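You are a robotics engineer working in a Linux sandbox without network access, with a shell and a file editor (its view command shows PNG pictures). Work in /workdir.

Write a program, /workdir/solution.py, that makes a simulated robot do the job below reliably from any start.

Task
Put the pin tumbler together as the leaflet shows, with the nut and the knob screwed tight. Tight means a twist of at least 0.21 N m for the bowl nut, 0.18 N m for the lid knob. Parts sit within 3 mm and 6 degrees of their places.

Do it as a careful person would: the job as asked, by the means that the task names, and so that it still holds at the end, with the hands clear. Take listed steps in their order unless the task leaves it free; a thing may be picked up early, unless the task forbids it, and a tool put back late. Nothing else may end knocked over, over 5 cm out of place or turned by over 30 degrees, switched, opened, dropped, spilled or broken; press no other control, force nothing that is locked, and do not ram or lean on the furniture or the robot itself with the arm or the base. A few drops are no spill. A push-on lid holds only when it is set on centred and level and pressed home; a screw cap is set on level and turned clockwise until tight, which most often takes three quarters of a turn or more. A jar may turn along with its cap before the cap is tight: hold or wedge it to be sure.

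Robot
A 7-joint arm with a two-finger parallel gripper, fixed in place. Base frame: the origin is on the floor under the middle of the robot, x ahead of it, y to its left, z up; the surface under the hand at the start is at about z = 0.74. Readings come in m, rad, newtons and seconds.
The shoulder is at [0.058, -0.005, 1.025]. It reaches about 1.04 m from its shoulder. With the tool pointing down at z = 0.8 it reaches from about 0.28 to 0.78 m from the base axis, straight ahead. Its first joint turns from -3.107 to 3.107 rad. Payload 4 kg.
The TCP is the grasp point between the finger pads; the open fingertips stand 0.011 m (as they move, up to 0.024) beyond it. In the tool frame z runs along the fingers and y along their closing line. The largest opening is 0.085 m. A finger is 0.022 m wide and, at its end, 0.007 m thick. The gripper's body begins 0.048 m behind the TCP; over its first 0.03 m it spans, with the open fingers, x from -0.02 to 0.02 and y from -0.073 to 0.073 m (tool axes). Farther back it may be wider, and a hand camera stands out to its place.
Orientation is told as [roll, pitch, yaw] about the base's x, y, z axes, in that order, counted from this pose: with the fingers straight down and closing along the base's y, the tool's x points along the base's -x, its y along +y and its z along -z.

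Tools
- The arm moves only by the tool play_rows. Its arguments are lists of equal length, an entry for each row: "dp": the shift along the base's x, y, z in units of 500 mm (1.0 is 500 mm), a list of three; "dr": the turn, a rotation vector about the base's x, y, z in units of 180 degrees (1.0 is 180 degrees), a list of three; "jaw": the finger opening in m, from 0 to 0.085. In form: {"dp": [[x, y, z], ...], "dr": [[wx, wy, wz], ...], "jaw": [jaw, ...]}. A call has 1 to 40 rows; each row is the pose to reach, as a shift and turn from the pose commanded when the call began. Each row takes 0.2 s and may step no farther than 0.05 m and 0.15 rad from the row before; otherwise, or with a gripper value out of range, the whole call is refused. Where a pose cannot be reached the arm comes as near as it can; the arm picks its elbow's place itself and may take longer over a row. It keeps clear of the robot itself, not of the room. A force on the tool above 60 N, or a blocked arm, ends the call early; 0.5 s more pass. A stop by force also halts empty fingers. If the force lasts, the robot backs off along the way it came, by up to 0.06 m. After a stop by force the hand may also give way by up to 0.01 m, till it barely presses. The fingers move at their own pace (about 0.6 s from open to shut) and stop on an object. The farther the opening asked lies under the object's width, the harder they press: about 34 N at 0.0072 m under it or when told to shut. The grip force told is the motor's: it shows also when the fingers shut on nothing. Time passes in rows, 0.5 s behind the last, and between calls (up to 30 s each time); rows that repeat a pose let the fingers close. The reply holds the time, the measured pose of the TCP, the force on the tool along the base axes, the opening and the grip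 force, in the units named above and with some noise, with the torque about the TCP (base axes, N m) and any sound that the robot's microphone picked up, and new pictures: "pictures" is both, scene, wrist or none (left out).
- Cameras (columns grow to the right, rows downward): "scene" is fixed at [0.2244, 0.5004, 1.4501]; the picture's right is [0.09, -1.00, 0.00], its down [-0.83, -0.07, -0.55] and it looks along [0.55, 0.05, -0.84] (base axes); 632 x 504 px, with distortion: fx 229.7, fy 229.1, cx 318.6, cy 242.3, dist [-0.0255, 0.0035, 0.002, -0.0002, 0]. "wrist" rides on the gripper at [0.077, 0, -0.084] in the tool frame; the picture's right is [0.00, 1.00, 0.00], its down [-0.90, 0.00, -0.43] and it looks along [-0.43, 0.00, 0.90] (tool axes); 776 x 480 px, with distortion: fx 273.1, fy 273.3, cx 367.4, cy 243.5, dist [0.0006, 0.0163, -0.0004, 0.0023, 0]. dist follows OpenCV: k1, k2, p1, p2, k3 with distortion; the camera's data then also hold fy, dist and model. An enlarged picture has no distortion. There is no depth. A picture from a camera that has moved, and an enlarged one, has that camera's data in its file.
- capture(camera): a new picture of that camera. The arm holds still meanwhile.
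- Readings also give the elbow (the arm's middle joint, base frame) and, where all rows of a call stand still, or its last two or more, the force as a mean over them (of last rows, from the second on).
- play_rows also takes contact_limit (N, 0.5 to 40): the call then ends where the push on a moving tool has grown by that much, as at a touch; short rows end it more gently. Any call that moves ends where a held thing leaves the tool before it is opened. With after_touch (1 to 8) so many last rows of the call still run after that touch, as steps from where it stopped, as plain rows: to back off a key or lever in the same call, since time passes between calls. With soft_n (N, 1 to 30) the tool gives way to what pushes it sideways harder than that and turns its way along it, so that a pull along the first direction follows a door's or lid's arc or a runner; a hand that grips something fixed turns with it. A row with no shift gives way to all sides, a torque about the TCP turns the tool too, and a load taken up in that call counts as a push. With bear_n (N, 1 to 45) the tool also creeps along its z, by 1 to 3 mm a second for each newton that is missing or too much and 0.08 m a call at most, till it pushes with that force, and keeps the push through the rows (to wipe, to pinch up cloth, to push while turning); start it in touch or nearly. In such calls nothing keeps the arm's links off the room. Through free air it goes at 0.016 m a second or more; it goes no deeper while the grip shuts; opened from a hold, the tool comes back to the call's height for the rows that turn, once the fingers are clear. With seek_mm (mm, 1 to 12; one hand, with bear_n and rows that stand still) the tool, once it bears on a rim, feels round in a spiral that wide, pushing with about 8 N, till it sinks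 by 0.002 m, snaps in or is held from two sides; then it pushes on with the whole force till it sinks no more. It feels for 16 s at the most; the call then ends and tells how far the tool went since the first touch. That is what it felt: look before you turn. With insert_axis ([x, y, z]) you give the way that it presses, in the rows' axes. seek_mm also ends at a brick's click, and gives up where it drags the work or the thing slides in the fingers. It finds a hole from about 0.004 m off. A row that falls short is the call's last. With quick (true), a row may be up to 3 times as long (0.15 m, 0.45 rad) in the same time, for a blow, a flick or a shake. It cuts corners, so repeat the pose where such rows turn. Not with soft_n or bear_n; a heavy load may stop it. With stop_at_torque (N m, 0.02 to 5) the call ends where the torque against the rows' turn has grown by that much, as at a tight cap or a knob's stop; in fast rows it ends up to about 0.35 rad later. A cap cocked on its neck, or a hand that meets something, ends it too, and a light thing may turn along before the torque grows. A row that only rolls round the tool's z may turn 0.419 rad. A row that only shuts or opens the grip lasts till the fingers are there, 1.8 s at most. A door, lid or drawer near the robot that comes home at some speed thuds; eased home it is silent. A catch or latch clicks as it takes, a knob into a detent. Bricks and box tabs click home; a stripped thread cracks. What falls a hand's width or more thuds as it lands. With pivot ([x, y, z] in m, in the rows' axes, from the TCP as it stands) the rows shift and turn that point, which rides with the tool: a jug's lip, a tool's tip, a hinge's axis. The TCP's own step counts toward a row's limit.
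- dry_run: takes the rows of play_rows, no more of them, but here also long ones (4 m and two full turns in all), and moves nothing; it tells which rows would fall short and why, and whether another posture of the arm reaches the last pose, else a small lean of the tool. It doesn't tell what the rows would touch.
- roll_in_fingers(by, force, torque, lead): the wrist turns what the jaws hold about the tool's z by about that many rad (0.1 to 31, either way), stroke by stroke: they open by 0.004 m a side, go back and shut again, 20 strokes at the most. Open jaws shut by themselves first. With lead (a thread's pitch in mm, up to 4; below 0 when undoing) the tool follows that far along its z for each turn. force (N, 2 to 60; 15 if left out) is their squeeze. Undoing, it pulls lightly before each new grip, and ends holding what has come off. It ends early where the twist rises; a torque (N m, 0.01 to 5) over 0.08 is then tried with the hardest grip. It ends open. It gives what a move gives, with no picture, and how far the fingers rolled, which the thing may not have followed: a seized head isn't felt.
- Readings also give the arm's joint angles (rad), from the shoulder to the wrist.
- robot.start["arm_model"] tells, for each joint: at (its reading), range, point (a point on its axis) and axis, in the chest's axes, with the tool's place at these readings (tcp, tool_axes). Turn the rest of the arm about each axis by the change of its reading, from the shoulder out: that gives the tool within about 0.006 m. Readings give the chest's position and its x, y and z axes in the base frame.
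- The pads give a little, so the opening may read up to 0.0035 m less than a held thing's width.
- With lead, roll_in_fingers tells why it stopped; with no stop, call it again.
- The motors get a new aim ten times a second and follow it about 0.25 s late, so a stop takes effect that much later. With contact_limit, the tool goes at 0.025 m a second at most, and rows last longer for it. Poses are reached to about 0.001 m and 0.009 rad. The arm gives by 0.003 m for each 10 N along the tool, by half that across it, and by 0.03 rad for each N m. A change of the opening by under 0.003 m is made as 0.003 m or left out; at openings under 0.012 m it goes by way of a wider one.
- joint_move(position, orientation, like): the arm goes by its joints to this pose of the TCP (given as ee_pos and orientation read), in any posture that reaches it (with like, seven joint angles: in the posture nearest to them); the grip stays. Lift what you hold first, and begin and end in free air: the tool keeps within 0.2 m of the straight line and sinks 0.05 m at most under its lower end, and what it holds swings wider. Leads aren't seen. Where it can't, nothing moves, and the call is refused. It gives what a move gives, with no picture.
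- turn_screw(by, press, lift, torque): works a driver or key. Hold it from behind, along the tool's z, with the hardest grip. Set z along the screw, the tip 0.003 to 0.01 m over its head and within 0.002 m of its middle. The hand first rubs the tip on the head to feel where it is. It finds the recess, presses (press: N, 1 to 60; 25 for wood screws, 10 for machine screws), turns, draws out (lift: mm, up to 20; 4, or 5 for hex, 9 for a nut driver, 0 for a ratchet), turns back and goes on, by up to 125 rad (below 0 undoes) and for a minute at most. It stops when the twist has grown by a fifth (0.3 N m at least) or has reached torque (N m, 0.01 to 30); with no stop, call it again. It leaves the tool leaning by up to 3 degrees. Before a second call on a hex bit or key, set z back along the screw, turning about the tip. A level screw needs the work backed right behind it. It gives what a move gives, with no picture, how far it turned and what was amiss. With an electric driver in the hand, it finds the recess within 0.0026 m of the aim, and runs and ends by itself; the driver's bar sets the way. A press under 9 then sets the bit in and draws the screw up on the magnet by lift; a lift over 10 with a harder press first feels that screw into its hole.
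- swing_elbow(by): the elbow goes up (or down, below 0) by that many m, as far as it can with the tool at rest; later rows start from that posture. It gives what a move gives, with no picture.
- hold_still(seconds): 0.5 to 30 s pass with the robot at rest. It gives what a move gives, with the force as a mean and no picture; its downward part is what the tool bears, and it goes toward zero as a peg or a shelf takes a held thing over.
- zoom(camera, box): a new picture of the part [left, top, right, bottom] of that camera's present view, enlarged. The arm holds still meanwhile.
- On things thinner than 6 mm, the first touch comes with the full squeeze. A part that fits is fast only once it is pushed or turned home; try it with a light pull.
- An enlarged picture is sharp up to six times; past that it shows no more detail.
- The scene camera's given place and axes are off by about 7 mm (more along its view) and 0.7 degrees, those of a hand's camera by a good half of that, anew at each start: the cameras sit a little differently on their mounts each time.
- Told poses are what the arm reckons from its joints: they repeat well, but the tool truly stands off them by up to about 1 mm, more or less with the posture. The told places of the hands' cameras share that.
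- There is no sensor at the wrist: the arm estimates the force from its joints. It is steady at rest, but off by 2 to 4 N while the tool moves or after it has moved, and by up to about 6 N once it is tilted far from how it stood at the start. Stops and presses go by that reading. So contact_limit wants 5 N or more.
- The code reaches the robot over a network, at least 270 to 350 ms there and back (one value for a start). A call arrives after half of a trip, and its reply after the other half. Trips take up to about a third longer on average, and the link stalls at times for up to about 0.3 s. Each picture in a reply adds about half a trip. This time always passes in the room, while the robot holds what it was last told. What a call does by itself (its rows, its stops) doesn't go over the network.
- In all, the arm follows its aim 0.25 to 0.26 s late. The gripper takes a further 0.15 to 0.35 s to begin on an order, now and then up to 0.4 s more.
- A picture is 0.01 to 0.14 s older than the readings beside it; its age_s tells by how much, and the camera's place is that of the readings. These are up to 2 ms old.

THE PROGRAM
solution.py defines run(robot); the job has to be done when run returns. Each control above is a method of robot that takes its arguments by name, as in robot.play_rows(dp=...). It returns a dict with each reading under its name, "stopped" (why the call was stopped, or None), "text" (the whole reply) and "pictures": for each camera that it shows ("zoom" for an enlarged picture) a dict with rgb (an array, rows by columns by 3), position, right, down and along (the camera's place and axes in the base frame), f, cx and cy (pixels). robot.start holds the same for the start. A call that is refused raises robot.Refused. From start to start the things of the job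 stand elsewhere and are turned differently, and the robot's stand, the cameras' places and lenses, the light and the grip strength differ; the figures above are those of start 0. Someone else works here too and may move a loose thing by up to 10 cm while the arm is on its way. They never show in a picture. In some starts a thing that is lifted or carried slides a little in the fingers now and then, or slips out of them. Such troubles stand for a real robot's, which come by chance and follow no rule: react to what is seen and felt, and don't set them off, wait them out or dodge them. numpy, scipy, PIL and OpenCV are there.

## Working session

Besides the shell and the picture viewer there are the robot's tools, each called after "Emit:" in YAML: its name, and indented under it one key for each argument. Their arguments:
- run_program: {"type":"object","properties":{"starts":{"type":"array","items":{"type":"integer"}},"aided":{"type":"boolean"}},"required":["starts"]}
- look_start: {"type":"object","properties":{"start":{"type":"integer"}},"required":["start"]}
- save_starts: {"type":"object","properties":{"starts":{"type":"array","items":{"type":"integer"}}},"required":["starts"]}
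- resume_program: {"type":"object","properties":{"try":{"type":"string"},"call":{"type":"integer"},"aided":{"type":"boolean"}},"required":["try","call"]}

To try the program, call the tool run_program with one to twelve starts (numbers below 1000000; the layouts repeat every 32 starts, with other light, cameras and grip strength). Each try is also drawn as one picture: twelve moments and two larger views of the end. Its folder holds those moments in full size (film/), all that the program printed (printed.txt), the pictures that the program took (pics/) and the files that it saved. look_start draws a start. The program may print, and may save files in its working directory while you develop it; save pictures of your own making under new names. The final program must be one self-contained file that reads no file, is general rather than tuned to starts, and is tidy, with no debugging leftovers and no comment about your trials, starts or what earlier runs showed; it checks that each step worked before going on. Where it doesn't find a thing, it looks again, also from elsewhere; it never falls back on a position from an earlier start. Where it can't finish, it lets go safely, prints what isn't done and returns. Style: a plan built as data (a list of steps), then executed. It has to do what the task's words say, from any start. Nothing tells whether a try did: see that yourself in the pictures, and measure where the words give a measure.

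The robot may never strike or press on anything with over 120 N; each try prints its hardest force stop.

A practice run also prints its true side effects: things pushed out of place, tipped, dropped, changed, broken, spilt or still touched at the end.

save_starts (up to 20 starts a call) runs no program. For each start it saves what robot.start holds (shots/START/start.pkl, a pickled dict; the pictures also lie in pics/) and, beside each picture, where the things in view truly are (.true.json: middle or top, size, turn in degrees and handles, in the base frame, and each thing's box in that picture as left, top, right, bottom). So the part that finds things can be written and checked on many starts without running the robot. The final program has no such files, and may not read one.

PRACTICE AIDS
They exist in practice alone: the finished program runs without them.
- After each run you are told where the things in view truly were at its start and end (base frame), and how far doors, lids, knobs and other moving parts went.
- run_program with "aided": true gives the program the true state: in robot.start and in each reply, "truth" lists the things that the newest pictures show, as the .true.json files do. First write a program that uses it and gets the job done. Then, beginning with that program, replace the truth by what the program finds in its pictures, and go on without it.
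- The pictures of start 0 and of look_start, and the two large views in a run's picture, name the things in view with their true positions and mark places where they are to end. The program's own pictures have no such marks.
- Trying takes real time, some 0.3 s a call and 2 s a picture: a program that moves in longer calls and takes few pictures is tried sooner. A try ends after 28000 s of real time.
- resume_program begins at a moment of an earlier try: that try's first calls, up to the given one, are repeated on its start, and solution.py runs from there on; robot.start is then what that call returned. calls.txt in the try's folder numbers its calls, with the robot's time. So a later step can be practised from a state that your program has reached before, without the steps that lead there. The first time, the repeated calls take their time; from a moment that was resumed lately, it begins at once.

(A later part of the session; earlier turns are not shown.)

```bash
cd /workdir && cat src/60_job.py dev/log.py
```

```text
# ---------------------------------------------------------------- the job

def outward(radius, degrees):
    return SHOULDER + radius * level(np.radians(degrees))


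SURVEY = [outward(0.55, degrees) for degrees in (8, 38, 68)]
FURTHER_LOOKS = [outward(0.8, 65), outward(0.8, 15), outward(0.55, -22), outward(0.55, 98)]
CAMERA_HEIGHT = 1.14
TRAVEL_RADIUS = 0.65
HEADROOM = 0.02
TRIES = 4


@dataclass
class Seat:
    """Where a part belongs, from the middle of the base's underside.

    The part is lined up at the height `entry` and comes to rest `thread` above its place,
    which is as far as it is then screwed down, by `lead` (mm) a turn, till it holds `torque`.
    """
    place: np.ndarray
    entry: float
    keyed: bool = False
    thread: float = 0.0
    lead: float = 0.0
    torque: float = 0.0


class Job:
    """Keeps track of the things and does the plan's steps. A step that fails raises Trouble."""

    def __init__(self, robot):
        self.arm = Arm(robot)
        self.eye = Eye(self.arm)
        self.things = {part.name: Thing(part) for part in (BASE, BOARD, DECK, BOWL, LID, KNOB)}
        self.things.update({f"spring {number}": Thing(SPRING, post)
                            for number, post in enumerate(SPRING_POSTS, 1)})
        self.things.update(washer=Thing(WASHER, WASHER_POST), nut=Thing(NUT, NUT_POST))
        self.overview = []
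        self.load = None
        self.held = None

    # ------------------------------------------------------------ moving

    def others(self, thing):
        return [other for other in self.things.values()
                if other is not thing and other.pose is not None]

    def tubes(self, besides):
        return np.array([tube for other in self.others(besides)
                         for tube in other.tubes()]).reshape(-1, 5)

    def check_hold(self):
        if self.load and self.arm.opening < self.load.part.width / 2:
            thing, self.load = self.load, None
            thing.lose((self.arm.pose @ self.held)[:3, 3])
            raise Trouble(f"the {thing.part.name} has slipped out of the fingers")

    def go(self, *goals, **options):
        stopped = self.arm.follow(*goals, **options)["stopped"]
        self.check_hold()
        if stopped:
            raise Trouble(f"the arm was held up: {stopped}")

    def hang(self, tool):
        """How far the hand, or what it holds, reaches below the TCP."""
        points = hand_points(0.0)
        if self.load:
            part = self.load.part
            points = np.vstack([points, carry(self.held, ring(part.radius / MM, 0).points)])
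        return tool[2, 3] - carry(tool, points)[:, 2].min()

    def travel(self, goal):
        """Rises, crosses over all that stands near the way, and stops above the goal.

        The way keeps to the robot's side of the table, in front of the leaflet.
        """
        start = self.arm.aim
        route = [start, drawn_in(start, TRAVEL_RADIUS), drawn_in(goal, TRAVEL_RADIUS), goal]
        track = np.vstack([np.linspace(a[:2, 3], b[:2, 3], 12) for a, b in zip(route, route[1:])])
        x, y, _, outer, top = self.tubes(self.load).T
        gaps = np.hypot(track[:, :1] - x, track[:, 1:] - y).min(axis=0) - outer
        width = 0.14 + (self.load.part.radius + self.load.part.off_axis if self.load else 0)
        floor = top[gaps < width].max(initial=TABLE) + HEADROOM
        route = [reaching(shifted(pose, UP * max(floor + self.hang(pose) - pose[2, 3], 0)))
                 for pose in route]
        if route[0][2, 3] > start[2, 3] + 2 * MM:
            self.go(*[reaching(shifted(start, UP * share * (route[0][2, 3] - start[2, 3])))
                      for share in (0.25, 0.5, 1)], pace=0.8)
        self.go(*route[1:], pace=0.8 if self.load else 1.0)

    def hover(self, goal):
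        self.travel(goal)
        if np.linalg.norm(goal[:3, 3] - self.arm.position) > MM:
            self.go(goal)

    # ------------------------------------------------------------ finding

    def lookout(self, point):
        """The tool's pose from which the camera looks straight down at this point."""
        rotation = hand(bearing(point), 0.44, bearing(point))
        camera = drawn_in(upright(point[0], point[1], CAMERA_HEIGHT), 0.8)[:3, 3]
        return pose_at(camera - rotation @ self.eye.mount[:3, 3], rotation)

    def look_down_at(self, point):
        self.hover(self.lookout(point))
        return self.eye.look()

    def survey(self):
        self.arm.unfold(self.lookout(SURVEY[0]))
        self.overview = [self.look_down_at(point) for point in SURVEY]

    def guesses(self, thing):
        """Poses at which the thing may stand, the likeliest first, looking round as needed."""
        patch = thing.part.patch
        if thing.pose is not None:
            thing.lose(thing.position)
        if thing.lost_at is None:
            yield from spots(self.overview, patch)
        else:
            yield from spots([self.look_down_at(thing.lost_at)], patch)
        for point in FURTHER_LOOKS + SURVEY:
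            yield from spots([self.look_down_at(point)], patch)

    def find(self, thing):
        part = thing.part
        self.arm.jaw = FULLY_OPEN
        for guess in self.guesses(thing):
            if any(apart(guess[:3, 3], other.position) < 0.7 * min(part.radius, other.part.radius)
                   for other in self.others(thing)):
                continue
            self.hover(self.lookout(guess[:3, 3]))
            pose = self.eye.measure(part, guess, min(0.03, part.radius), self.eye.doubt)
            if pose is not None:
                thing.pose, thing.post = upright(*pose[:2, 3], TABLE, yaw_of(pose)), None
                for rider in self.things.values():
                    if part is BOARD and rider.post is not None:
                        rider.pose = pose @ pose_at(rider.post)
                return
        raise Trouble(f"the {part.name} is nowhere to be seen")

    def calibrate(self, base):
        self.find(base)
        views = []
        for twist, height in ((0, 0.15), (-2, 0.15), (0, 0.23), (2, 0.15)):
            rotation = hand(bearing(base.position) + twist)
            self.hover(reaching(pose_at(base.position + UP * height, rotation)))
            views.append(self.eye.zoom(BASE, base.pose, 0.02))
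        base.pose = self.eye.calibrate(views, base.pose)
        for view in self.overview:
            view.pose = view.told @ self.eye.correction

    # ------------------------------------------------------------ picking up

    def approach(self, thing, goal):
        """Brings the open hand over the thing and gives the grip, as seen from there."""
        part = thing.part
        if thing.pose is None:
            self.find(thing)
        for attempt in range(TRIES):
            grip = choose_grip(thing, goal, self.tubes(thing))
            self.arm.jaw = part.jaw
            self.hover(over(part, grip))
            pose = self.eye.measure(part, thing.pose, 6 * MM)
            if pose is not None:
                grip = shifted(grip, pose[:3, 3] - thing.position)
                thing.pose = pose
                return grip
            self.find(self.things["board"] if thing.post is not None and not attempt else thing)
        raise Trouble(f"the {part.name} is not where it seemed to be")

    def close_round(self, part, grip):
        """Lowers the open fingers round the part, feeling for anything in their way."""
        self.arm.play([(grip[:3, 3] - self.arm.position) * [1, 1, 0]])
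        if self.arm.slide(grip[:3, 3] - self.arm.position, contact_limit=12)["stopped"]:
            raise Trouble(f"the fingers do not get round the {part.name}")
        self.arm.settle(grip, within=0.6 * MM)

    def pick(self, thing, goal):
        part = thing.part
        self.close_round(part, self.approach(thing, goal))
        self.arm.set_jaw(0.0)
        if not 0.5 * part.width < self.arm.opening < part.width + 4 * MM:
            self.arm.set_jaw(part.jaw)
            raise Trouble(f"the fingers have missed the {part.name}")
        pose = self.eye.measure(part, thing.pose, 3 * MM)
        thing.pose, thing.post = thing.pose if pose is None else pose, None
        self.load, self.held = thing, np.linalg.inv(self.arm.pose) @ thing.pose

    # ------------------------------------------------------------ putting on

    def seat_pose(self, seat):
        return self.things["base"].pose @ pose_at(seat.place)

    def see_held(self):
        """Measures anew how the load sits in the fingers, and gives its pose."""
        held = self.eye.measure_held(self.load.part, self.held)
        if held is None:
            self.arm.set_jaw(0.0)
            self.check_hold()
            raise Trouble(f"the {self.load.part.name} is not in the fingers as it should be")
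        self.held = held
        return self.arm.pose @ held

    def line_up(self, goal):
        """Brings the load to the goal and holds it there, whatever it does in the fingers."""
        for _ in range(TRIES):
            shift, twist = step_between(self.see_held(), goal)
            if np.linalg.norm(shift) < 2 * MM and np.linalg.norm(twist) < 0.02:
                return self.arm.settle(goal @ np.linalg.inv(self.held), self.held[:3, 3])
            stages = (shifted(goal, UP * max(-shift[2], 0)), goal)
            self.go(*[reaching(stage @ np.linalg.inv(self.held)) for stage in stages], pace=0.5)
        raise Trouble(f"the {self.load.part.name} does not keep its place in the fingers")

    def lower(self, height, push):
        """Lowers the load till it bears; tells whether it has come down to this height."""
        gap = (self.arm.pose @ self.held)[2, 3] - height
        for _ in range(TRIES):
            self.arm.slide(-UP * (gap + 4 * MM), 4 * MM, contact_limit=push + self.load.part.weight)
            self.check_hold()
            gap, before = self.see_held()[2, 3] - height, gap
            if gap < 2.5 * MM or gap > before - 2 * MM:
                break
        return gap < 2.5 * MM

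    def thread_on(self, entry, height):
        """Lowers the load over its peg or rod; where it sticks, tries a little to each side."""
        outward = level(bearing(entry[:3, 3]))
        aside = np.cross(UP, outward)
        for number, way in enumerate((0 * UP, outward, -outward, aside, -aside)):
            self.line_up(shifted(entry, way * 1.3 * MM))
            if self.lower(height, push=6 + number):
                return
            self.arm.slide(UP * (entry[2, 3] - (self.arm.pose @ self.held)[2, 3]))
        raise Trouble(f"the {self.load.part.name} does not go down to its place")

    def let_go(self):
        thing, self.load = self.load, None
        thing.pose = self.arm.pose @ self.held
        self.arm.set_jaw(thing.part.jaw)
        self.go(reaching(over(thing.part, self.arm.aim)), pace=0.5)

    def put(self, thing, seat):
        part, rest = thing.part, shifted(self.seat_pose(seat), UP * seat.thread)
        entry = shifted(rest, UP * (TABLE + seat.entry - rest[2, 3]))
        if self.load is not thing:
            self.pick(thing, entry)
        entry = choose_yaw(entry, self.held, part.period * seat.keyed)
        self.travel(entry @ np.linalg.inv(self.held))
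        self.thread_on(entry, rest[2, 3])
        self.let_go()
        pose = self.eye.measure(part, pose_at(rest[:3, 3], entry[:3, :3]), 4 * MM)
        if pose is None or apart(pose[:3, 3], rest[:3, 3]) > 3 * MM:
            raise Trouble(f"the {part.name} has not come to rest in its place")
        thing.pose = pose

    # ------------------------------------------------------------ screwing down

    def tighten(self, thing, seat):
        part, home = thing.part, self.seat_pose(seat)
        self.arm.jaw = part.jaw
        grip = grip_on(thing, thing.pose, 0.0)
        self.hover(reaching(over(part, grip)))
        self.go(shifted(grip, UP * (part.height - part.tips)))
        self.close_round(part, grip)
        stops = 0
        for _ in range(12):
            gap = thing.position[2] - home[2, 3]
            firm = self.arm.roll(np.clip(2 * np.pi * gap / MM / seat.lead + 4, 4, 30),
                                 seat.torque + 0.21, seat.lead)
            self.arm.raise_elbow()
            twist = np.clip(wrist_twist(self.arm.pose), -2.8, 2.8)
            guess = shifted(thing.pose, UP * (self.arm.position[2] - grip[2, 3]))
            pose = self.eye.measure(part, guess, 0.0, rise=4 * MM)
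            if pose is None:
                raise Trouble(f"the {part.name} is no longer on the rod")
            thing.pose = pose
            seated = pose[2, 3] - home[2, 3] < 1.5 * MM
            stops = stops + 1 if firm and seated else 0
            if stops == 2:
                return
            if firm and not seated:
                self.arm.roll(-4, seat.torque + 0.21, seat.lead)
                self.arm.set_jaw(part.jaw)
            grip = grip_on(thing, thing.pose, twist)
            self.go(grip)
        raise Trouble(f"the {part.name} does not come tight")

    def stand_clear(self):
        self.hover(self.lookout(SURVEY[1]))


# ---------------------------------------------------------------- the plan

def on_rod(height, **thread):
    return Seat(UP * height, entry=0.215, **thread)


NUT_SEAT = on_rod(0.159, thread=8.5 * MM, lead=1.5, torque=0.21)
KNOB_SEAT = on_rod(0.192, thread=3 * MM, lead=1.0, torque=0.18)

PLAN = [
    (Job.survey,),
    (Job.calibrate, "base"),
    *[(Job.find, name) for name in ("motor deck", "bowl", "lid", "lid knob", "board")],
    *[(Job.put, f"spring {number}", Seat(peg + UP * 0.050, entry=0.067))
      for number, peg in enumerate(PEGS, 1)],
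    (Job.put, "motor deck", Seat(UP * 0.060, entry=0.085, keyed=True)),
    (Job.put, "bowl", on_rod(0.092)),
    (Job.put, "washer", on_rod(0.154)),
    (Job.put, "nut", NUT_SEAT),
    (Job.tighten, "nut", NUT_SEAT),
    (Job.put, "lid", on_rod(0.170)),
    (Job.put, "lid knob", KNOB_SEAT),
    (Job.tighten, "lid knob", KNOB_SEAT),
    (Job.stand_clear,),
]


def title(step):
    return " ".join([step[0].__name__.replace("_", " "), *step[1:2]])


def attempt(job, step):
    """Does a step, trying again after trouble; tells whether it is done."""
    action, *details = step
    for _ in range(TRIES):
        try:
            action(job, *[job.things[name] for name in details[:1]], *details[1:])
            return True
        except (Trouble, job.arm.robot.Refused) as trouble:
            print(f"{title(step)}: {trouble}")
    return False


def run(robot):
    job = Job(robot)
    for number, step in enumerate(PLAN):
        if not attempt(job, step):
            print("Not done:", ", ".join(map(title, PLAN[number:])))
            return
    print("The pin tumbler is put together.")


# ======================= dev logging
import time as _time, pickle
np.set_printoptions(precision=1,suppress=True,linewidth=220)
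LOG=open('log.txt','w'); STATE={}
def say(*a):
    r=STATE['arm'].reply if 'arm' in STATE else {}
    print('%6.1f'%r.get('time_s',0),*a,file=LOG); LOG.flush()
def fmt(p):
    return 'None' if p is None else '%s yaw %.0f tilt %.1f'%(p[:3,3]*1000,np.degrees(yaw_of(p)),np.degrees(tilt_of(p)))
_note=Arm.note
def note(self,reply,aim=None):
    STATE['arm']=self
    before=getattr(self,'pose',None); r=_note(self,reply,aim)
    extra=[l for l in reply['text'].split('\n') if not any(l.startswith(k) for k in ('time_s','ee_pos','orientation','wrist_force','torque','opening','grip_force','joint','elbow','chest','mean force'))]
    miss='' if aim is None else 'miss %s %.1f'%(step_between(aim,self.pose)[0]*1000,np.degrees(np.linalg.norm(step_between(aim,self.pose)[1])))
    say('   arm',(self.position*1000).round(1),'lean %.0f tw %.1f'%(np.degrees(np.pi-tilt_of(self.pose)),wrist_twist(self.pose)),'F',reply['wrist_force'],'op %.1f'%(self.opening*1000),'q',np.array(reply['joint angles'])[[2,4,5,6]],miss,' | '.join(e[:150] for e in extra))
    return r
Arm.note=note
_fit=fit
def fit(views,*a,**k):
    r=_fit(views,*a,**k); STATE['q']=r[1]; return r
_view_of=Eye.view_of
def view_of(self,picture):
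    STATE['pics']=STATE.get('pics',-1)+1; return _view_of(self,picture)
Eye.view_of=view_of
_measure=Eye.measure
def measure(self,part,guess,*a,**k):
    t=_time.process_time(); p=_measure(self,part,guess,*a,**k)
    say(' measure #%d'%STATE['pics'],part.name,'q %.2f'%STATE['q'],fmt(p),'off',None if p is None else (p-guess)[:3,3]*1000,truth_of(part,guess)); return p
Eye.measure=measure
_mh=Eye.measure_held
def measure_held(self,part,held,*a,**k):
    t=_time.process_time(); h=_mh(self,part,held,*a,**k)
    say(' held #%d'%STATE['pics'],part.name,'q %.2f'%STATE['q'],None if h is None else '%s change(tool) %s %s'%(fmt(self.arm.pose@h),step_between(held,h)[0]*1000,np.degrees(step_between(held,h)[1])),truth_of(part,self.arm.pose@held)); return h
Eye.measure_held=measure_held
_cal=Eye.calibrate
def calibrate(self,views,base):
    p=_cal(self,views,base); say(' calibrated q %.2f'%STATE['q'],fmt(p),self.correction[:3,3]*1000,np.degrees(turn_vector(self.correction[:3,:3]))); say('CORR',self.correction.round(6).tolist(),self.mount.round(6).tolist()); return p
Eye.calibrate=calibrate
_attempt=attempt
def attempt(job,step):
    say('STEP',title(step)); return _attempt(job,step)
_T=Trouble.__init__
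def _ti(self,*a): _T(self,*a); say('TROUBLE',*a)
Trouble.__init__=_ti

TRUE={'base':'tumbler base','board':'spring board','motor deck':'motor deck','bowl':'tumbler bowl','lid':'tumbler lid','lid knob':'lid knob','spring':'coil spring','washer':'thick washer','bowl nut':'bowl nut'}
SEEN={}
def truth_of(part,p):
    c=[t for t in STATE.get('truth',[]) if t['name']==TRUE[part.name]]
    if not c: return ''
    t=min(c,key=lambda t:np.linalg.norm(np.array(t['centre'])-p[:3,3]))
    return 'TRUE %s foot %.0f yaw %.0f tilt %.0f'%((np.array(t['centre'][:2])*1000).round().astype(int),t['foot_top_z'][0]*1000,t['yaw'],t['tilt'])
class Spy:
    def __init__(s,r): s.r=r
    def __getattr__(s,n):
        f=getattr(s.r,n)
        if n not in('zoom','capture'): return f
        def g(**k):
            r=f(**k); STATE['truth']=r.get('truth',[])
            for t in STATE['truth']:
                if t['name']=='coil spring': continue
                o=SEEN.get(t['name'])
                if o is not None and np.linalg.norm(np.array(o['centre'])-t['centre'])>.004 and t['foot_top_z'][0]<.76: say('MOVED',t['name'],o['centre'],o['yaw'],'->',t['centre'],t['yaw'],'tilt',t['tilt'])
                SEEN[t['name']]=t
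            return r
        return g
_run0=run
def run(robot): _run0(Spy(robot))
```

```bash
cd /workdir && ls runs | tail -12; for s in 7 6; do echo == $s; grep -v '   arm' runs/014_start$s/log.txt | grep -v CORR | cut -c1-200 | tail -32; done
```

```text
013_start12
013_start13
013_start3
013_start7
014_start1
014_start12
014_start13
014_start2
014_start3
014_start5
014_start6
014_start7
== 7
 115.4  held #24 spring q 0.70 [580.2 399.1 790.4] yaw 40 tilt 0.2 change(tool) [0. 0. 0.] [0. 0. 0.] TRUE [580 399] foot 790 yaw 40 tilt 0
 119.8  measure #25 spring q 0.77 [580.  398.8 790. ] yaw 40 tilt 0.0 off [0.  0.2 0. ] TRUE [580 399] foot 790 yaw 40 tilt 0
 119.8 STEP put spring 3
 127.1  measure #26 spring q 0.85 [595.4  69.2 748. ] yaw -51 tilt 0.0 off [-0.3  1.2  0. ] TRUE [595  69] foot 748 yaw -51 tilt 0
 132.9  measure #27 spring q 0.88 [595.3  69.3 748. ] yaw -51 tilt 0.0 off [-0.1  0.1  0. ] TRUE [595  69] foot 748 yaw -51 tilt 0
 139.4  held #28 spring q 0.79 [520.6 339.2 848. ] yaw 35 tilt 0.2 change(tool) [-0.  0. -0.] [ 0. -0. -0.] TRUE [521 339] foot 848 yaw 34 tilt 0
 141.5  held #29 spring q 0.79 [520.7 339.4 807.1] yaw 35 tilt 0.2 change(tool) [-0.   0.  -0.1] [-0.  0. -0.] TRUE [521 339] foot 807 yaw 34 tilt 0
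 144.3  held #30 spring q 0.82 [520.2 339.2 790.3] yaw 35 tilt 0.2 change(tool) [-0.   0.  -0.1] [ 0. -0.  0.] TRUE [521 339] foot 790 yaw 34 tilt 0
 148.1  measure #31 spring q 0.90 [520.4 339.1 790. ] yaw 34 tilt 0.0 off [-0.3  0.   0. ] TRUE [521 339] foot 790 yaw 34 tilt 0
 148.1 STEP put spring 4
 154.8  measure #32 spring q 0.79 [620.5  38.2 748. ] yaw -51 tilt 0.0 off [-0.5  1.1  0. ] TRUE [621  38] foot 748 yaw -51 tilt 0
 162.8  measure #33 spring q 0.88 [620.5  38.1 748. ] yaw -51 tilt 0.0 off [-0.  -0.1  0. ] TRUE [620  38] foot 748 yaw -51 tilt 0
 168.7  held #34 spring q 0.81 [580.5 279.8 847.7] yaw 23 tilt 0.3 change(tool) [ 0.  -0.  -0.1] [-0. -0.  0.] TRUE [581 280] foot 848 yaw 23 tilt 0
 170.8  held #35 spring q 0.79 [579.8 279.7 806.9] yaw 23 tilt 0.3 change(tool) [ 0.   0.  -0.1] [-0.  0. -0.] TRUE [580 280] foot 807 yaw 23 tilt 0
 173.6  held #36 spring q 0.81 [580.  279.9 790. ] yaw 23 tilt 0.2 change(tool) [ 0. -0. -0.] [ 0. -0.  0.] TRUE [580 280] foot 790 yaw 23 tilt 0
 177.5  measure #37 spring q 0.92 [580.2 279.6 790. ] yaw 23 tilt 0.0 off [ 0.1 -0.2  0. ] TRUE [580 280] foot 790 yaw 23 tilt 0
 177.5 STEP put motor deck
 183.5  measure #38 motor deck q 0.99 [315.4 400.8 740. ] yaw -0 tilt 0.0 off [-0.8  0.3  0. ] TRUE [315 401] foot 740 yaw -135 tilt 0
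 191.7  measure #39 motor deck q 1.00 [315.3 400.8 740. ] yaw -0 tilt 0.0 off [-0.1 -0.   0. ] TRUE [315 401] foot 740 yaw -135 tilt 0
 197.3  held #40 motor deck q 1.00 [580.6 340.6 847.4] yaw -1 tilt 0.6 change(tool) [ 1.7 -0.8  0. ] [0.3 0.8 1.2] TRUE [580 340] foot 846 yaw -136 tilt 1
 199.7  held #41 motor deck q 1.00 [580.2 338.4 824.5] yaw 0 tilt 0.2 change(tool) [-0.  -0.2  0. ] [ 0.1 -0.   0.1] TRUE [580 339] foot 824 yaw -135 tilt 0
 206.0  held #42 motor deck q 0.99 [580.3 339.4 800.1] yaw 0 tilt 0.1 change(tool) [ 0.4  0.1 -0.1] [-0.   0.2  0.2] TRUE [580 340] foot 800 yaw -135 tilt 0
 211.1  measure #43 motor deck q 1.00 [580.3 339.3 800. ] yaw 0 tilt 0.0 off [0.2 0.1 0. ] TRUE [580 340] foot 800 yaw -135 tilt 0
 211.1 STEP put bowl
 217.4  measure #44 bowl q 0.99 [443.1 554.2 740. ] yaw 0 tilt 0.0 off [-0.7 -0.1  0. ] TRUE [443 555] foot 740 yaw -45 tilt 0
 224.8 TROUBLE the fingers have missed the bowl
 229.4  measure #45 bowl q 0.99 [444.2 554.4 740. ] yaw 0 tilt 0.0 off [1.1 0.2 0. ] TRUE [444 555] foot 740 yaw -46 tilt 0
 236.8 TROUBLE the fingers have missed the bowl
 241.5  measure #46 bowl q 0.99 [444.4 554.  740. ] yaw 0 tilt 0.0 off [ 0.1 -0.4  0. ] TRUE [445 554] foot 740 yaw -46 tilt 0
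 248.9 TROUBLE the fingers have missed the bowl
 253.6  measure #47 bowl q 0.99 [445.  553.3 740. ] yaw 0 tilt 0.0 off [ 0.6 -0.7  0. ] TRUE [445 553] foot 740 yaw -46 tilt 0
 261.8 TROUBLE the fingers have missed the bowl
== 6
 126.1  measure #26 spring q 0.77 [544.1 504.5 790. ] yaw 46 tilt 0.0 off [-0.3 -0.9  0. ] TRUE [544 505] foot 790 yaw 46 tilt 0
 126.1 STEP put spring 3
 133.9  measure #27 spring q 0.72 [583.3 145.4 748. ] yaw -46 tilt 0.0 off [ 0.4 -0.6  0. ] TRUE [583 145] foot 748 yaw -46 tilt 0
 140.7  measure #28 spring q 0.84 [582.7 145.6 748. ] yaw -46 tilt 0.0 off [-0.6  0.1  0. ] TRUE [583 145] foot 748 yaw -46 tilt 0
 147.5  held #29 spring q 0.80 [484.5 447.  847. ] yaw 46 tilt 0.3 change(tool) [-0. -0. -0.] [ 0.  0. -0.] TRUE [485 447] foot 847 yaw 46 tilt 0
 149.9  held #30 spring q 0.78 [485.1 445.8 806.6] yaw 46 tilt 0.0 change(tool) [-0.  -0.  -0.1] [ 0. -0. -0.] TRUE [485 446] foot 807 yaw 46 tilt 0
 156.3  held #31 spring q 0.80 [484.4 446.2 789.9] yaw 46 tilt 0.0 change(tool) [-0.  0. -0.] [0. 0. 0.] TRUE [485 446] foot 790 yaw 46 tilt 0
 160.2  measure #32 spring q 0.94 [484.7 446.3 790. ] yaw 46 tilt 0.0 off [0. 0. 0.] TRUE [485 446] foot 790 yaw 46 tilt 0
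 160.2 STEP put spring 4
 167.1  measure #33 spring q 0.88 [611.  117.3 748. ] yaw -46 tilt 0.0 off [ 0.2 -0.   0. ] TRUE [611 117] foot 748 yaw -46 tilt 0
 176.1  measure #34 spring q 0.88 [611.2 117.2 748. ] yaw -46 tilt 0.0 off [ 0.2 -0.2  0. ] TRUE [611 117] foot 748 yaw -46 tilt 0
 182.6  held #35 spring q 0.78 [544.2 386.3 847.4] yaw 40 tilt 0.3 change(tool) [-0.  -0.  -0.2] [-0.  0.  0.] TRUE [544 386] foot 847 yaw 40 tilt 0
 184.8  held #36 spring q 0.79 [543.8 386.3 806.8] yaw 40 tilt 0.3 change(tool) [-0.  -0.  -0.1] [0. 0. 0.] TRUE [544 387] foot 807 yaw 40 tilt 0
 187.8  held #37 spring q 0.82 [543.9 386.4 790.1] yaw 40 tilt 0.3 change(tool) [ 0. -0. -0.] [ 0. -0.  0.] TRUE [544 387] foot 790 yaw 40 tilt 0
 191.6  measure #38 spring q 0.91 [544.1 386.8 790. ] yaw 40 tilt 0.0 off [0.3 0.2 0. ] TRUE [544 387] foot 790 yaw 40 tilt 0
 191.6 STEP put motor deck
 198.0  measure #39 motor deck q 0.99 [259.8 462.4 740. ] yaw 19 tilt 0.0 off [-0.1 -0.3  0. ] TRUE [260 462] foot 740 yaw -115 tilt 0
 204.2  measure #40 motor deck q 1.00 [259.8 462.3 740. ] yaw 19 tilt 0.0 off [ 0.1 -0.1  0. ] TRUE [260 462] foot 740 yaw -115 tilt 0
 210.1  held #41 motor deck q 1.00 [546.  447.4 848.1] yaw -1 tilt 1.1 change(tool) [2.  0.1 0. ] [0.  0.9 0.4] TRUE [545 446] foot 846 yaw -135 tilt 1
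 212.8  held #42 motor deck q 0.99 [544.  446.5 824.1] yaw -0 tilt 0.3 change(tool) [-0.1 -0.1 -0. ] [ 0. -0.  0.] TRUE [544 446] foot 824 yaw -135 tilt 0
 219.2  held #43 motor deck q 1.00 [543.5 446.  800.1] yaw -1 tilt 0.1 change(tool) [-0.9 -0.1 -0. ] [ 0.  -0.4  0. ] TRUE [544 446] foot 800 yaw -135 tilt 0
 224.3  measure #44 motor deck q 0.99 [543.8 446.  800. ] yaw -1 tilt 0.0 off [-0.3 -0.   0. ] TRUE [544 446] foot 800 yaw -135 tilt 0
 224.3 STEP put bowl
 230.7  measure #45 bowl q 0.99 [387.7 626.3 740. ] yaw 0 tilt 0.0 off [0.4 0.2 0. ] TRUE [388 626] foot 740 yaw -42 tilt 0
 238.2 TROUBLE the fingers have missed the bowl
 243.3 MOVED tumbler bowl [0.388, 0.626, 0.782] -42.0 -> [0.386, 0.621, 0.782] -39.0 tilt 0
 243.3  measure #46 bowl q 1.00 [386.1 621.7 740. ] yaw 0 tilt 0.0 off [-1.6 -4.7  0. ] TRUE [386 621] foot 740 yaw -39 tilt 0
 250.8 TROUBLE the fingers have missed the bowl
 255.9  measure #47 bowl q 0.99 [386.4 621.4 740. ] yaw 0 tilt 0.0 off [ 0.3 -0.3  0. ] TRUE [386 621] foot 740 yaw -39 tilt 0
 265.8 TROUBLE the fingers have missed the bowl
 272.4  measure #48 bowl q 0.99 [387.1 620.7 740. ] yaw 0 tilt 0.0 off [ 0.7 -0.7  0. ] TRUE [387 620] foot 740 yaw -39 tilt 0
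 281.3 TROUBLE the fingers have missed the bowl
```

```bash
cd /workdir && for s in 7 6 12 1 3 5; do echo == $s; grep -A14 'STEP put bowl' runs/014_start$s/log.txt | cut -c1-220; done
```

```text
== 7
 211.1 STEP put bowl
 212.8    arm [580.3 339.6 996.2] lean 1 tw 0.5 F [0.3, 1.7, 1.0] op 28.1 q [-0.6  0.5  1.6  0.2] miss [-0.1 -0.1 -0.2] 0.0 
 215.4    arm [511.9 507.1 995.8] lean 2 tw 0.1 F [0.8, 0.1, 0.5] op 28.1 q [-0.6  0.5  1.7  0. ] miss [-0.3  0.1 -0.4] 0.3 
 217.4    arm [512.4 506.7 859.4] lean 0 tw 0.1 F [0.1, 0.5, 0.4] op 28.1 q [-0.6  0.5  1.4 -0.1] miss [ 0.2 -0.3 -0.7] 0.2 
 217.4  measure #44 bowl q 0.99 [443.1 554.2 740. ] yaw 0 tilt 0.0 off [-0.7 -0.1  0. ] TRUE [443 555] foot 740 yaw -45 tilt 0
 219.0    arm [511.2 507.6 860. ] lean 0 tw 0.1 F [0.2, 0.7, 0.8] op 28.1 q [-0.6  0.5  1.4 -0.1] miss [-0.1  0.5  0.1] 0.2 
 221.5    arm [511.5 506.5 817.3] lean 0 tw 0.1 F [0.3, 0.4, 0.6] op 28.1 q [-0.6  0.5  1.3 -0.1] miss [-0.1 -0.  -0.8] 0.1 
 223.2    arm [511.1 506.3 817.8] lean 0 tw 0.1 F [-0.5, 0.1, 0.5] op 2.0 q [-0.6  0.5  1.3 -0.1] miss [-0.5 -0.2 -0. ] 0.1 
 224.8    arm [511.1 506.4 817.7] lean 0 tw 0.1 F [0.1, 0.4, 0.6] op 28.1 q [-0.6  0.5  1.3 -0.1] miss [-0.3 -0.1 -0.1] 0.1 
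 224.8 TROUBLE the fingers have missed the bowl
 226.4    arm [511.3 506.7 879.2] lean 0 tw 0.1 F [-0.9, 1.5, 1.6] op 28.1 q [-0.6  0.5  1.5 -0.1] miss [-0.   0.3  1. ] 0.2 
 228.0    arm [511.5 506.8 878.1] lean 0 tw 0.1 F [-0.3, -0.2, 0.3] op 28.1 q [-0.6  0.5  1.5 -0.1] miss [-0.  -0.1 -0.1] 0.2 
 229.4    arm [511.7 507.  859.8] lean 0 tw 0.1 F [1.1, 1.4, 1.0] op 28.1 q [-0.6  0.5  1.4 -0.1] miss [ 0.2  0.1 -0.3] 0.1 
 229.4  measure #45 bowl q 0.99 [444.2 554.4 740. ] yaw 0 tilt 0.0 off [1.1 0.2 0. ] TRUE [444 555] foot 740 yaw -46 tilt 0
 231.0    arm [513.2 507.1 860. ] lean 0 tw 0.1 F [0.8, 0.9, -0.2] op 28.1 q [-0.6  0.5  1.4 -0.1] miss [ 0.7  0.  -0. ] 0.1 
== 6
 224.3 STEP put bowl
 226.1    arm [543.9 445.  995.6] lean 1 tw 0.1 F [-0.6, -0.9, -0.3] op 28.1 q [-0.5  0.4  1.7 -0. ] miss [ 0.1 -0.4 -0.7] 0.1 
 228.7    arm [460.3 587.8 996.1] lean 8 tw 0.1 F [-0.5, -0.6, 0.5] op 28.1 q [-0.5  0.4  1.7  0. ] miss [-0.7  0.2 -0.1] 0.5 
 230.7    arm [460.7 587.7 860. ] lean 0 tw 0.1 F [0.2, -0.6, 0.4] op 28.1 q [-0.4  0.4  1.6  0. ] miss [-0.3  0.1 -0.1] 0.2 
 230.7  measure #45 bowl q 0.99 [387.7 626.3 740. ] yaw 0 tilt 0.0 off [0.4 0.2 0. ] TRUE [388 626] foot 740 yaw -42 tilt 0
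 232.3    arm [461.6 587.5 860.1] lean 0 tw 0.1 F [0.4, -0.1, -0.1] op 28.1 q [-0.4  0.4  1.6  0.1] miss [ 0.  -0.2  0. ] 0.3 
 234.9    arm [461.6 587.5 817.3] lean 0 tw 0.1 F [0.2, -0.8, -0.2] op 28.1 q [-0.4  0.4  1.5  0. ] miss [ 0.2 -0.5 -0.8] 0.1 
 236.6    arm [461.5 587.8 817.7] lean 0 tw 0.1 F [0.5, -0.5, 0.5] op 1.9 q [-0.4  0.4  1.5  0. ] miss [ 0.  -0.  -0.2] 0.1 
 238.2    arm [461.5 587.7 817.6] lean 0 tw 0.1 F [0.4, -0.8, -0.3] op 28.1 q [-0.4  0.4  1.5  0. ] miss [ 0.  -0.1 -0.2] 0.1 
 238.2 TROUBLE the fingers have missed the bowl
 239.9    arm [461.4 588.2 879.2] lean 1 tw 0.1 F [-0.2, -0.6, 0.2] op 28.1 q [-0.4  0.4  1.6  0.1] miss [-0.1  0.4  1. ] 0.2 
 241.8    arm [460.6 587.5 877.7] lean 1 tw 0.1 F [-0.5, 0.0, -0.1] op 28.1 q [-0.5  0.5  1.6  0. ] miss [-0.8 -0.3 -0.5] 0.3 
 243.3    arm [461.1 587.5 860.9] lean 0 tw 0.1 F [0.0, 0.1, 0.1] op 28.1 q [-0.5  0.5  1.6  0. ] miss [-0.3 -0.3  0.8] 0.4 
 243.3 MOVED tumbler bowl [0.388, 0.626, 0.782] -42.0 -> [0.386, 0.621, 0.782] -39.0 tilt 0
 243.3  measure #46 bowl q 1.00 [386.1 621.7 740. ] yaw 0 tilt 0.0 off [-1.6 -4.7  0. ] TRUE [386 621] foot 740 yaw -39 tilt 0
== 12
 242.1 STEP put bowl
 244.2    arm [615.4 374.9 996.8] lean 1 tw 0.4 F [-1.0, -0.1, -1.1] op 28.1 q [-0.5  0.5  1.8  0.3] miss [ 0.4 -0.6  0.5] 0.1 
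 247.4    arm [402.6 619.3 995.5] lean 7 tw 0.5 F [-2.2, 0.1, 0.4] op 28.1 q [-0.6  0.5  1.7  0.4] miss [-0.4 -0.5 -0.7] 0.2 
 249.6    arm [403.6 619.8 860.1] lean 0 tw 0.5 F [-0.9, 0.2, -0.2] op 28.1 q [-0.6  0.5  1.6  0.4] miss [ 0.6 -0.  -0. ] 0.4 
 249.6  measure #49 bowl q 0.99 [486.5 618.9 740. ] yaw 0 tilt 0.0 off [ 0.3 -0.7  0. ] TRUE [486 620] foot 740 yaw -86 tilt 0
 251.1    arm [403.2 618.9 860.8] lean 0 tw 0.5 F [-0.3, -0.2, 0.3] op 28.1 q [-0.6  0.5  1.6  0.4] miss [ 0.3 -0.2  0.7] 0.3 
 253.6    arm [402.9 618.9 817.2] lean 0 tw 0.5 F [-0.6, 0.2, -1.1] op 28.1 q [-0.6  0.5  1.5  0.4] miss [-0.1 -0.3 -0.4] 0.2 
 255.3    arm [403.3 618.3 817.7] lean 0 tw 0.5 F [-0.4, -0.5, -0.3] op 3.6 q [-0.6  0.5  1.5  0.4] miss [ 0.3 -0.8  0.2] 0.1 
 255.3  measure #50 bowl q 0.98 [486.5 619.9 740. ] yaw 0 tilt 0.0 off [0.1 1.1 0. ] TRUE [486 620] foot 740 yaw -85 tilt 0
 258.1    arm [ 402.6  619.3 1021. ] lean 9 tw 0.5 F [-1.9, -0.7, -0.6] op 0.0 q [-0.6  0.5  1.6  0.4] miss [ -0.5   0.4 -27.9] 2.0 heard: thud | stopped in row 8: the held thing left the tool; the commanded pose is now 
 258.1 TROUBLE the bowl has slipped out of the fingers
 261.3    arm [ 472.8  605.1 1030.6] lean 25 tw 0.0 F [-1.0, 0.1, 0.7] op 85.3 q [-0.5  0.4  1.1 -0.2] miss [-0.2  0.5  0.2] 0.3 
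 261.3 MOVED tumbler bowl [0.486, 0.62, 0.782] -85.0 -> [0.489, 0.629, 0.782] -84.0 tilt 0
 264.1    arm [ 470.1  600.9 1030.1] lean 25 tw 0.0 F [-0.4, -0.2, -1.4] op 85.3 q [-0.5  0.4  1.1 -0.2] miss [ 0.2 -0.4 -0.3] 0.2 
 264.1  measure #52 bowl q 1.00 [489.1 628.7 740. ] yaw 0 tilt 0.0 off [ 0.4 -0.1  0. ] TRUE [489 629] foot 740 yaw -84 tilt 0
== 1
 214.6 STEP put bowl
 216.3    arm [473.8 445.1 996.2] lean 0 tw 0.1 F [0.2, -1.1, -1.7] op 28.1 q [-0.6  0.4  1.6 -0.1] miss [-0.3 -0.1 -0.1] 0.0 
 220.3    arm [256.  684.7 996.1] lean 8 tw 1.1 F [0.3, -3.4, -0.5] op 28.1 q [-0.8  0.7  1.7  0.9] miss [ 0.  -0.4 -0.1] 0.5 
 222.5    arm [256.1 685.  860. ] lean 0 tw 1.0 F [0.8, -2.0, 1.2] op 28.1 q [-0.7  0.7  1.6  0.9] miss [ 0.1 -0.1 -0.1] 0.4 
 222.5  measure #44 bowl q 0.99 [316.2 743.  740. ] yaw 0 tilt 0.0 off [0.4 0.1 0. ] TRUE [316 743] foot 740 yaw -131 tilt 0
 224.1    arm [256.1 685.1 860.1] lean 0 tw 1.0 F [0.9, -2.0, 1.1] op 28.1 q [-0.7  0.7  1.6  0.9] miss [-0.2 -0.2  0. ] 0.3 
 226.8    arm [257.1 685.2 818.2] lean 0 tw 1.0 F [-0.6, 1.2, 1.7] op 28.1 q [-0.7  0.7  1.5  0.9] miss [ 0.6 -0.1  0.1] 0.2 
 227.8    arm [255.6 685.5 818.3] lean 0 tw 1.0 F [0.7, 0.6, 1.1] op 28.1 q [-0.7  0.7  1.5  0.9] miss [-0.5  0.2  0.2] 0.1 
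 228.9    arm [257.1 685.1 818.6] lean 0 tw 1.0 F [0.8, 0.7, 0.7] op 28.1 q [-0.7  0.7  1.5  0.9] miss [0.6 0.  0.4] 0.1 
 230.0    arm [255.7 685.7 818.5] lean 0 tw 1.0 F [0.6, 1.0, 0.8] op 28.1 q [-0.7  0.7  1.5  0.9] miss [-0.4  0.5  0.2] 0.1 
 231.8    arm [256.4 685.4 818.5] lean 0 tw 1.0 F [1.1, 0.5, -0.1] op 3.3 q [-0.7  0.7  1.5  0.9] miss [0.4 0.1 0.1] 0.2 
 231.8  measure #45 bowl q 0.98 [314.  745.2 740. ] yaw 0 tilt 0.0 off [-2.2  2.1  0. ] TRUE [313 745] foot 740 yaw -129 tilt 0
 235.4    arm [ 256.   684.5 1049.5] lean 13 tw 1.0 F [0.4, -1.9, -4.8] op 3.3 q [-0.8  0.7  1.7  0.9] miss [-0.1 -0.9 -0.1] 0.3 
 239.8    arm [ 403.6  491.2 1049.2] lean 0 tw -0.0 F [-1.3, -1.9, -5.3] op 3.3 q [-0.7  0.5  1.7 -0.2] miss [-0.7  0.5 -0.3] 0.4 
 239.8  held #46 bowl q 0.99 [473.2 446.8 970.2] yaw -79 tilt 0.5 change(tool) [ 0.3 -0.8  0.9] [ 0.7  0.2 -0. ] TRUE [473 447] foot 969 yaw 152 tilt 1
== 3
 228.2 STEP put bowl
 230.0    arm [438.  410.3 995.9] lean 0 tw 0.7 F [-0.1, 0.2, -0.5] op 28.0 q [-0.9  0.6  1.5  0.4] miss [-0.1  0.  -0.4] 0.0 
 233.8    arm [403.6 724.6 997.8] lean 23 tw -0.3 F [0.5, -0.3, 0.5] op 28.0 q [-0.6  0.7  1.4 -0.4] miss [-0.4  0.2 -0.8] 0.4 
 235.8    arm [404.  724.5 862.6] lean 17 tw -0.3 F [0.2, -1.9, 0.6] op 28.0 q [-0.5  0.6  1.3 -0.4] miss [ 0.   0.1 -0.2] 0.4 
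 235.8  measure #48 bowl q 0.96 [346.4 784.7 740. ] yaw 0 tilt 0.0 off [0.6 0.7 0. ] TRUE [347 784] foot 740 yaw -40 tilt 0
 237.5    arm [405.  724.8 863.5] lean 17 tw -0.3 F [0.0, -1.8, 0.7] op 28.0 q [-0.5  0.6  1.3 -0.4] miss [ 0.4 -0.2  0.8] 0.2 
 240.1    arm [404.6 725.  819.7] lean 17 tw -0.3 F [-0.3, -0.6, 0.1] op 28.0 q [-0.6  0.7  1.2 -0.5] miss [ 0.3 -0.2 -0.5] 0.2 
 241.9    arm [404.8 725.  820.2] lean 17 tw -0.3 F [0.5, -0.5, 0.5] op 4.6 q [-0.6  0.7  1.3 -0.5] miss [ 0.4 -0.2  0.1] 0.3 
 241.9  measure #49 bowl q 0.81 [346.9 784.7 740. ] yaw 0 tilt 0.0 off [ 0.4 -0.1  0. ] TRUE [347 784] foot 740 yaw -40 tilt 0
 245.2    arm [ 404.1  724.4 1051.2] lean 28 tw -0.3 F [-0.2, -0.7, -3.0] op 4.6 q [-0.6  0.7  1.3 -0.5] miss [-0.4 -0.7 -0. ] 0.4 
 249.2    arm [ 483.8  340.8 1051.2] lean 17 tw -0.0 F [-0.6, -0.4, -2.9] op 4.6 q [-0.7  0.4  1.1 -0.4] miss [-0.1 -0.3  0. ] 0.2 
 249.2  held #50 bowl q 0.98 [437.2 409.7 971.5] yaw -11 tilt 0.2 change(tool) [-0.5  0.2 -0.4] [ 0.  -0.1  0. ] TRUE [437 409] foot 971 yaw -51 tilt 0
 251.5    arm [ 483.9  342.  1035. ] lean 17 tw -0.0 F [-0.4, -1.2, -2.2] op 4.6 q [-0.7  0.4  1.1 -0.4] miss [-0.2  0.5 -0. ] 0.3 
 251.5  held #51 bowl q 0.98 [437.4 410.9 955.1] yaw -11 tilt 0.2 change(tool) [-0. -0.  0.] [0. 0. 0.] TRUE [438 410] foot 955 yaw -51 tilt 0
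 253.3    arm [ 484.1  341.9 1035.2] lean 17 tw -0.0 F [-0.5, -1.4, -2.3] op 4.6 q [-0.7  0.4  1.1 -0.4] miss [-0.5  0.6  0.2] 0.2 
== 5
 222.2 STEP put bowl
 224.0    arm [508.1 411.1 996.3] lean 0 tw -0.2 F [0.7, -0.5, -2.3] op 28.1 q [-0.4  0.3  1.5 -0.3] miss [ 0.2 -0.1 -0. ] 0.0 
 227.2    arm [445.2 697.1 998.5] lean 23 tw -0.4 F [0.3, 0.8, -0.5] op 28.1 q [-0.3  0.5  1.4 -0.5] miss [-0.4 -0.2 -0.1] 0.4 
 229.3    arm [446.1 697.7 863.7] lean 17 tw -0.4 F [0.7, 0.2, -1.2] op 28.1 q [-0.3  0.4  1.3 -0.5] miss [0.5 0.4 0.9] 0.3 
 229.3  measure #44 bowl q 0.99 [398.1 766.2 740. ] yaw 0 tilt 0.0 off [-0.1  0.5  0. ] TRUE [398 766] foot 740 yaw -4 tilt 0
 231.1    arm [445.9 697.4 862.8] lean 17 tw -0.4 F [0.3, 0.4, -1.4] op 28.1 q [-0.3  0.4  1.3 -0.5] miss [ 0.7 -0.1 -0.2] 0.2 
 233.6    arm [445.  697.5 820.8] lean 17 tw -0.4 F [1.3, -0.6, 0.3] op 28.1 q [-0.3  0.5  1.2 -0.6] miss [-0.1 -0.4 -0.1] 0.1 
 234.7    arm [445.7 698.1 820.7] lean 17 tw -0.4 F [1.1, 0.2, 0.2] op 28.1 q [-0.3  0.4  1.2 -0.6] miss [ 0.2  0.1 -0.2] 0.1 
 236.3    arm [445.6 698.1 820.6] lean 17 tw -0.4 F [1.5, 1.1, 0.5] op 4.0 q [-0.3  0.5  1.2 -0.6] miss [ 0.   0.1 -0.2] 0.2 
 236.3  measure #45 bowl q 0.90 [398.  765.3 740. ] yaw 0 tilt 0.0 off [-0.1 -1.   0. ] TRUE [398 765] foot 740 yaw -4 tilt 0
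 239.7    arm [ 446.   697.1 1050.9] lean 28 tw -0.4 F [-0.2, 1.2, -2.9] op 4.0 q [-0.4  0.5  1.4 -0.5] miss [ 0.4 -1.  -0.7] 0.3 
 243.8    arm [ 551.1  339.6 1051.6] lean 17 tw -0.0 F [0.4, 1.5, -2.9] op 4.0 q [-0.4  0.3  1.1 -0.2] miss [0.4 0.2 0. ] 0.2 
 243.8  held #46 bowl q 0.97 [504.5 407.3 967.7] yaw -5 tilt 4.0 change(tool) [-6.1 -0.   1.4] [-0.1 -3.9 -0. ] TRUE [507 409] foot 959 yaw -8 tilt 4
 246.2    arm [ 549.9  339.2 1038.7] lean 21 tw -0.0 F [0.5, 1.4, -1.4] op 4.0 q [-0.4  0.3  1.  -0.3] miss [-0.6  0.   0.1] 0.2 
 246.2  held #47 bowl q 0.98 [508.3 410.4 955. ] yaw -5 tilt 0.3 change(tool) [-0.1  0.   0. ] [0. 0. 0.] TRUE [508 410] foot 954 yaw -8 tilt 0
```

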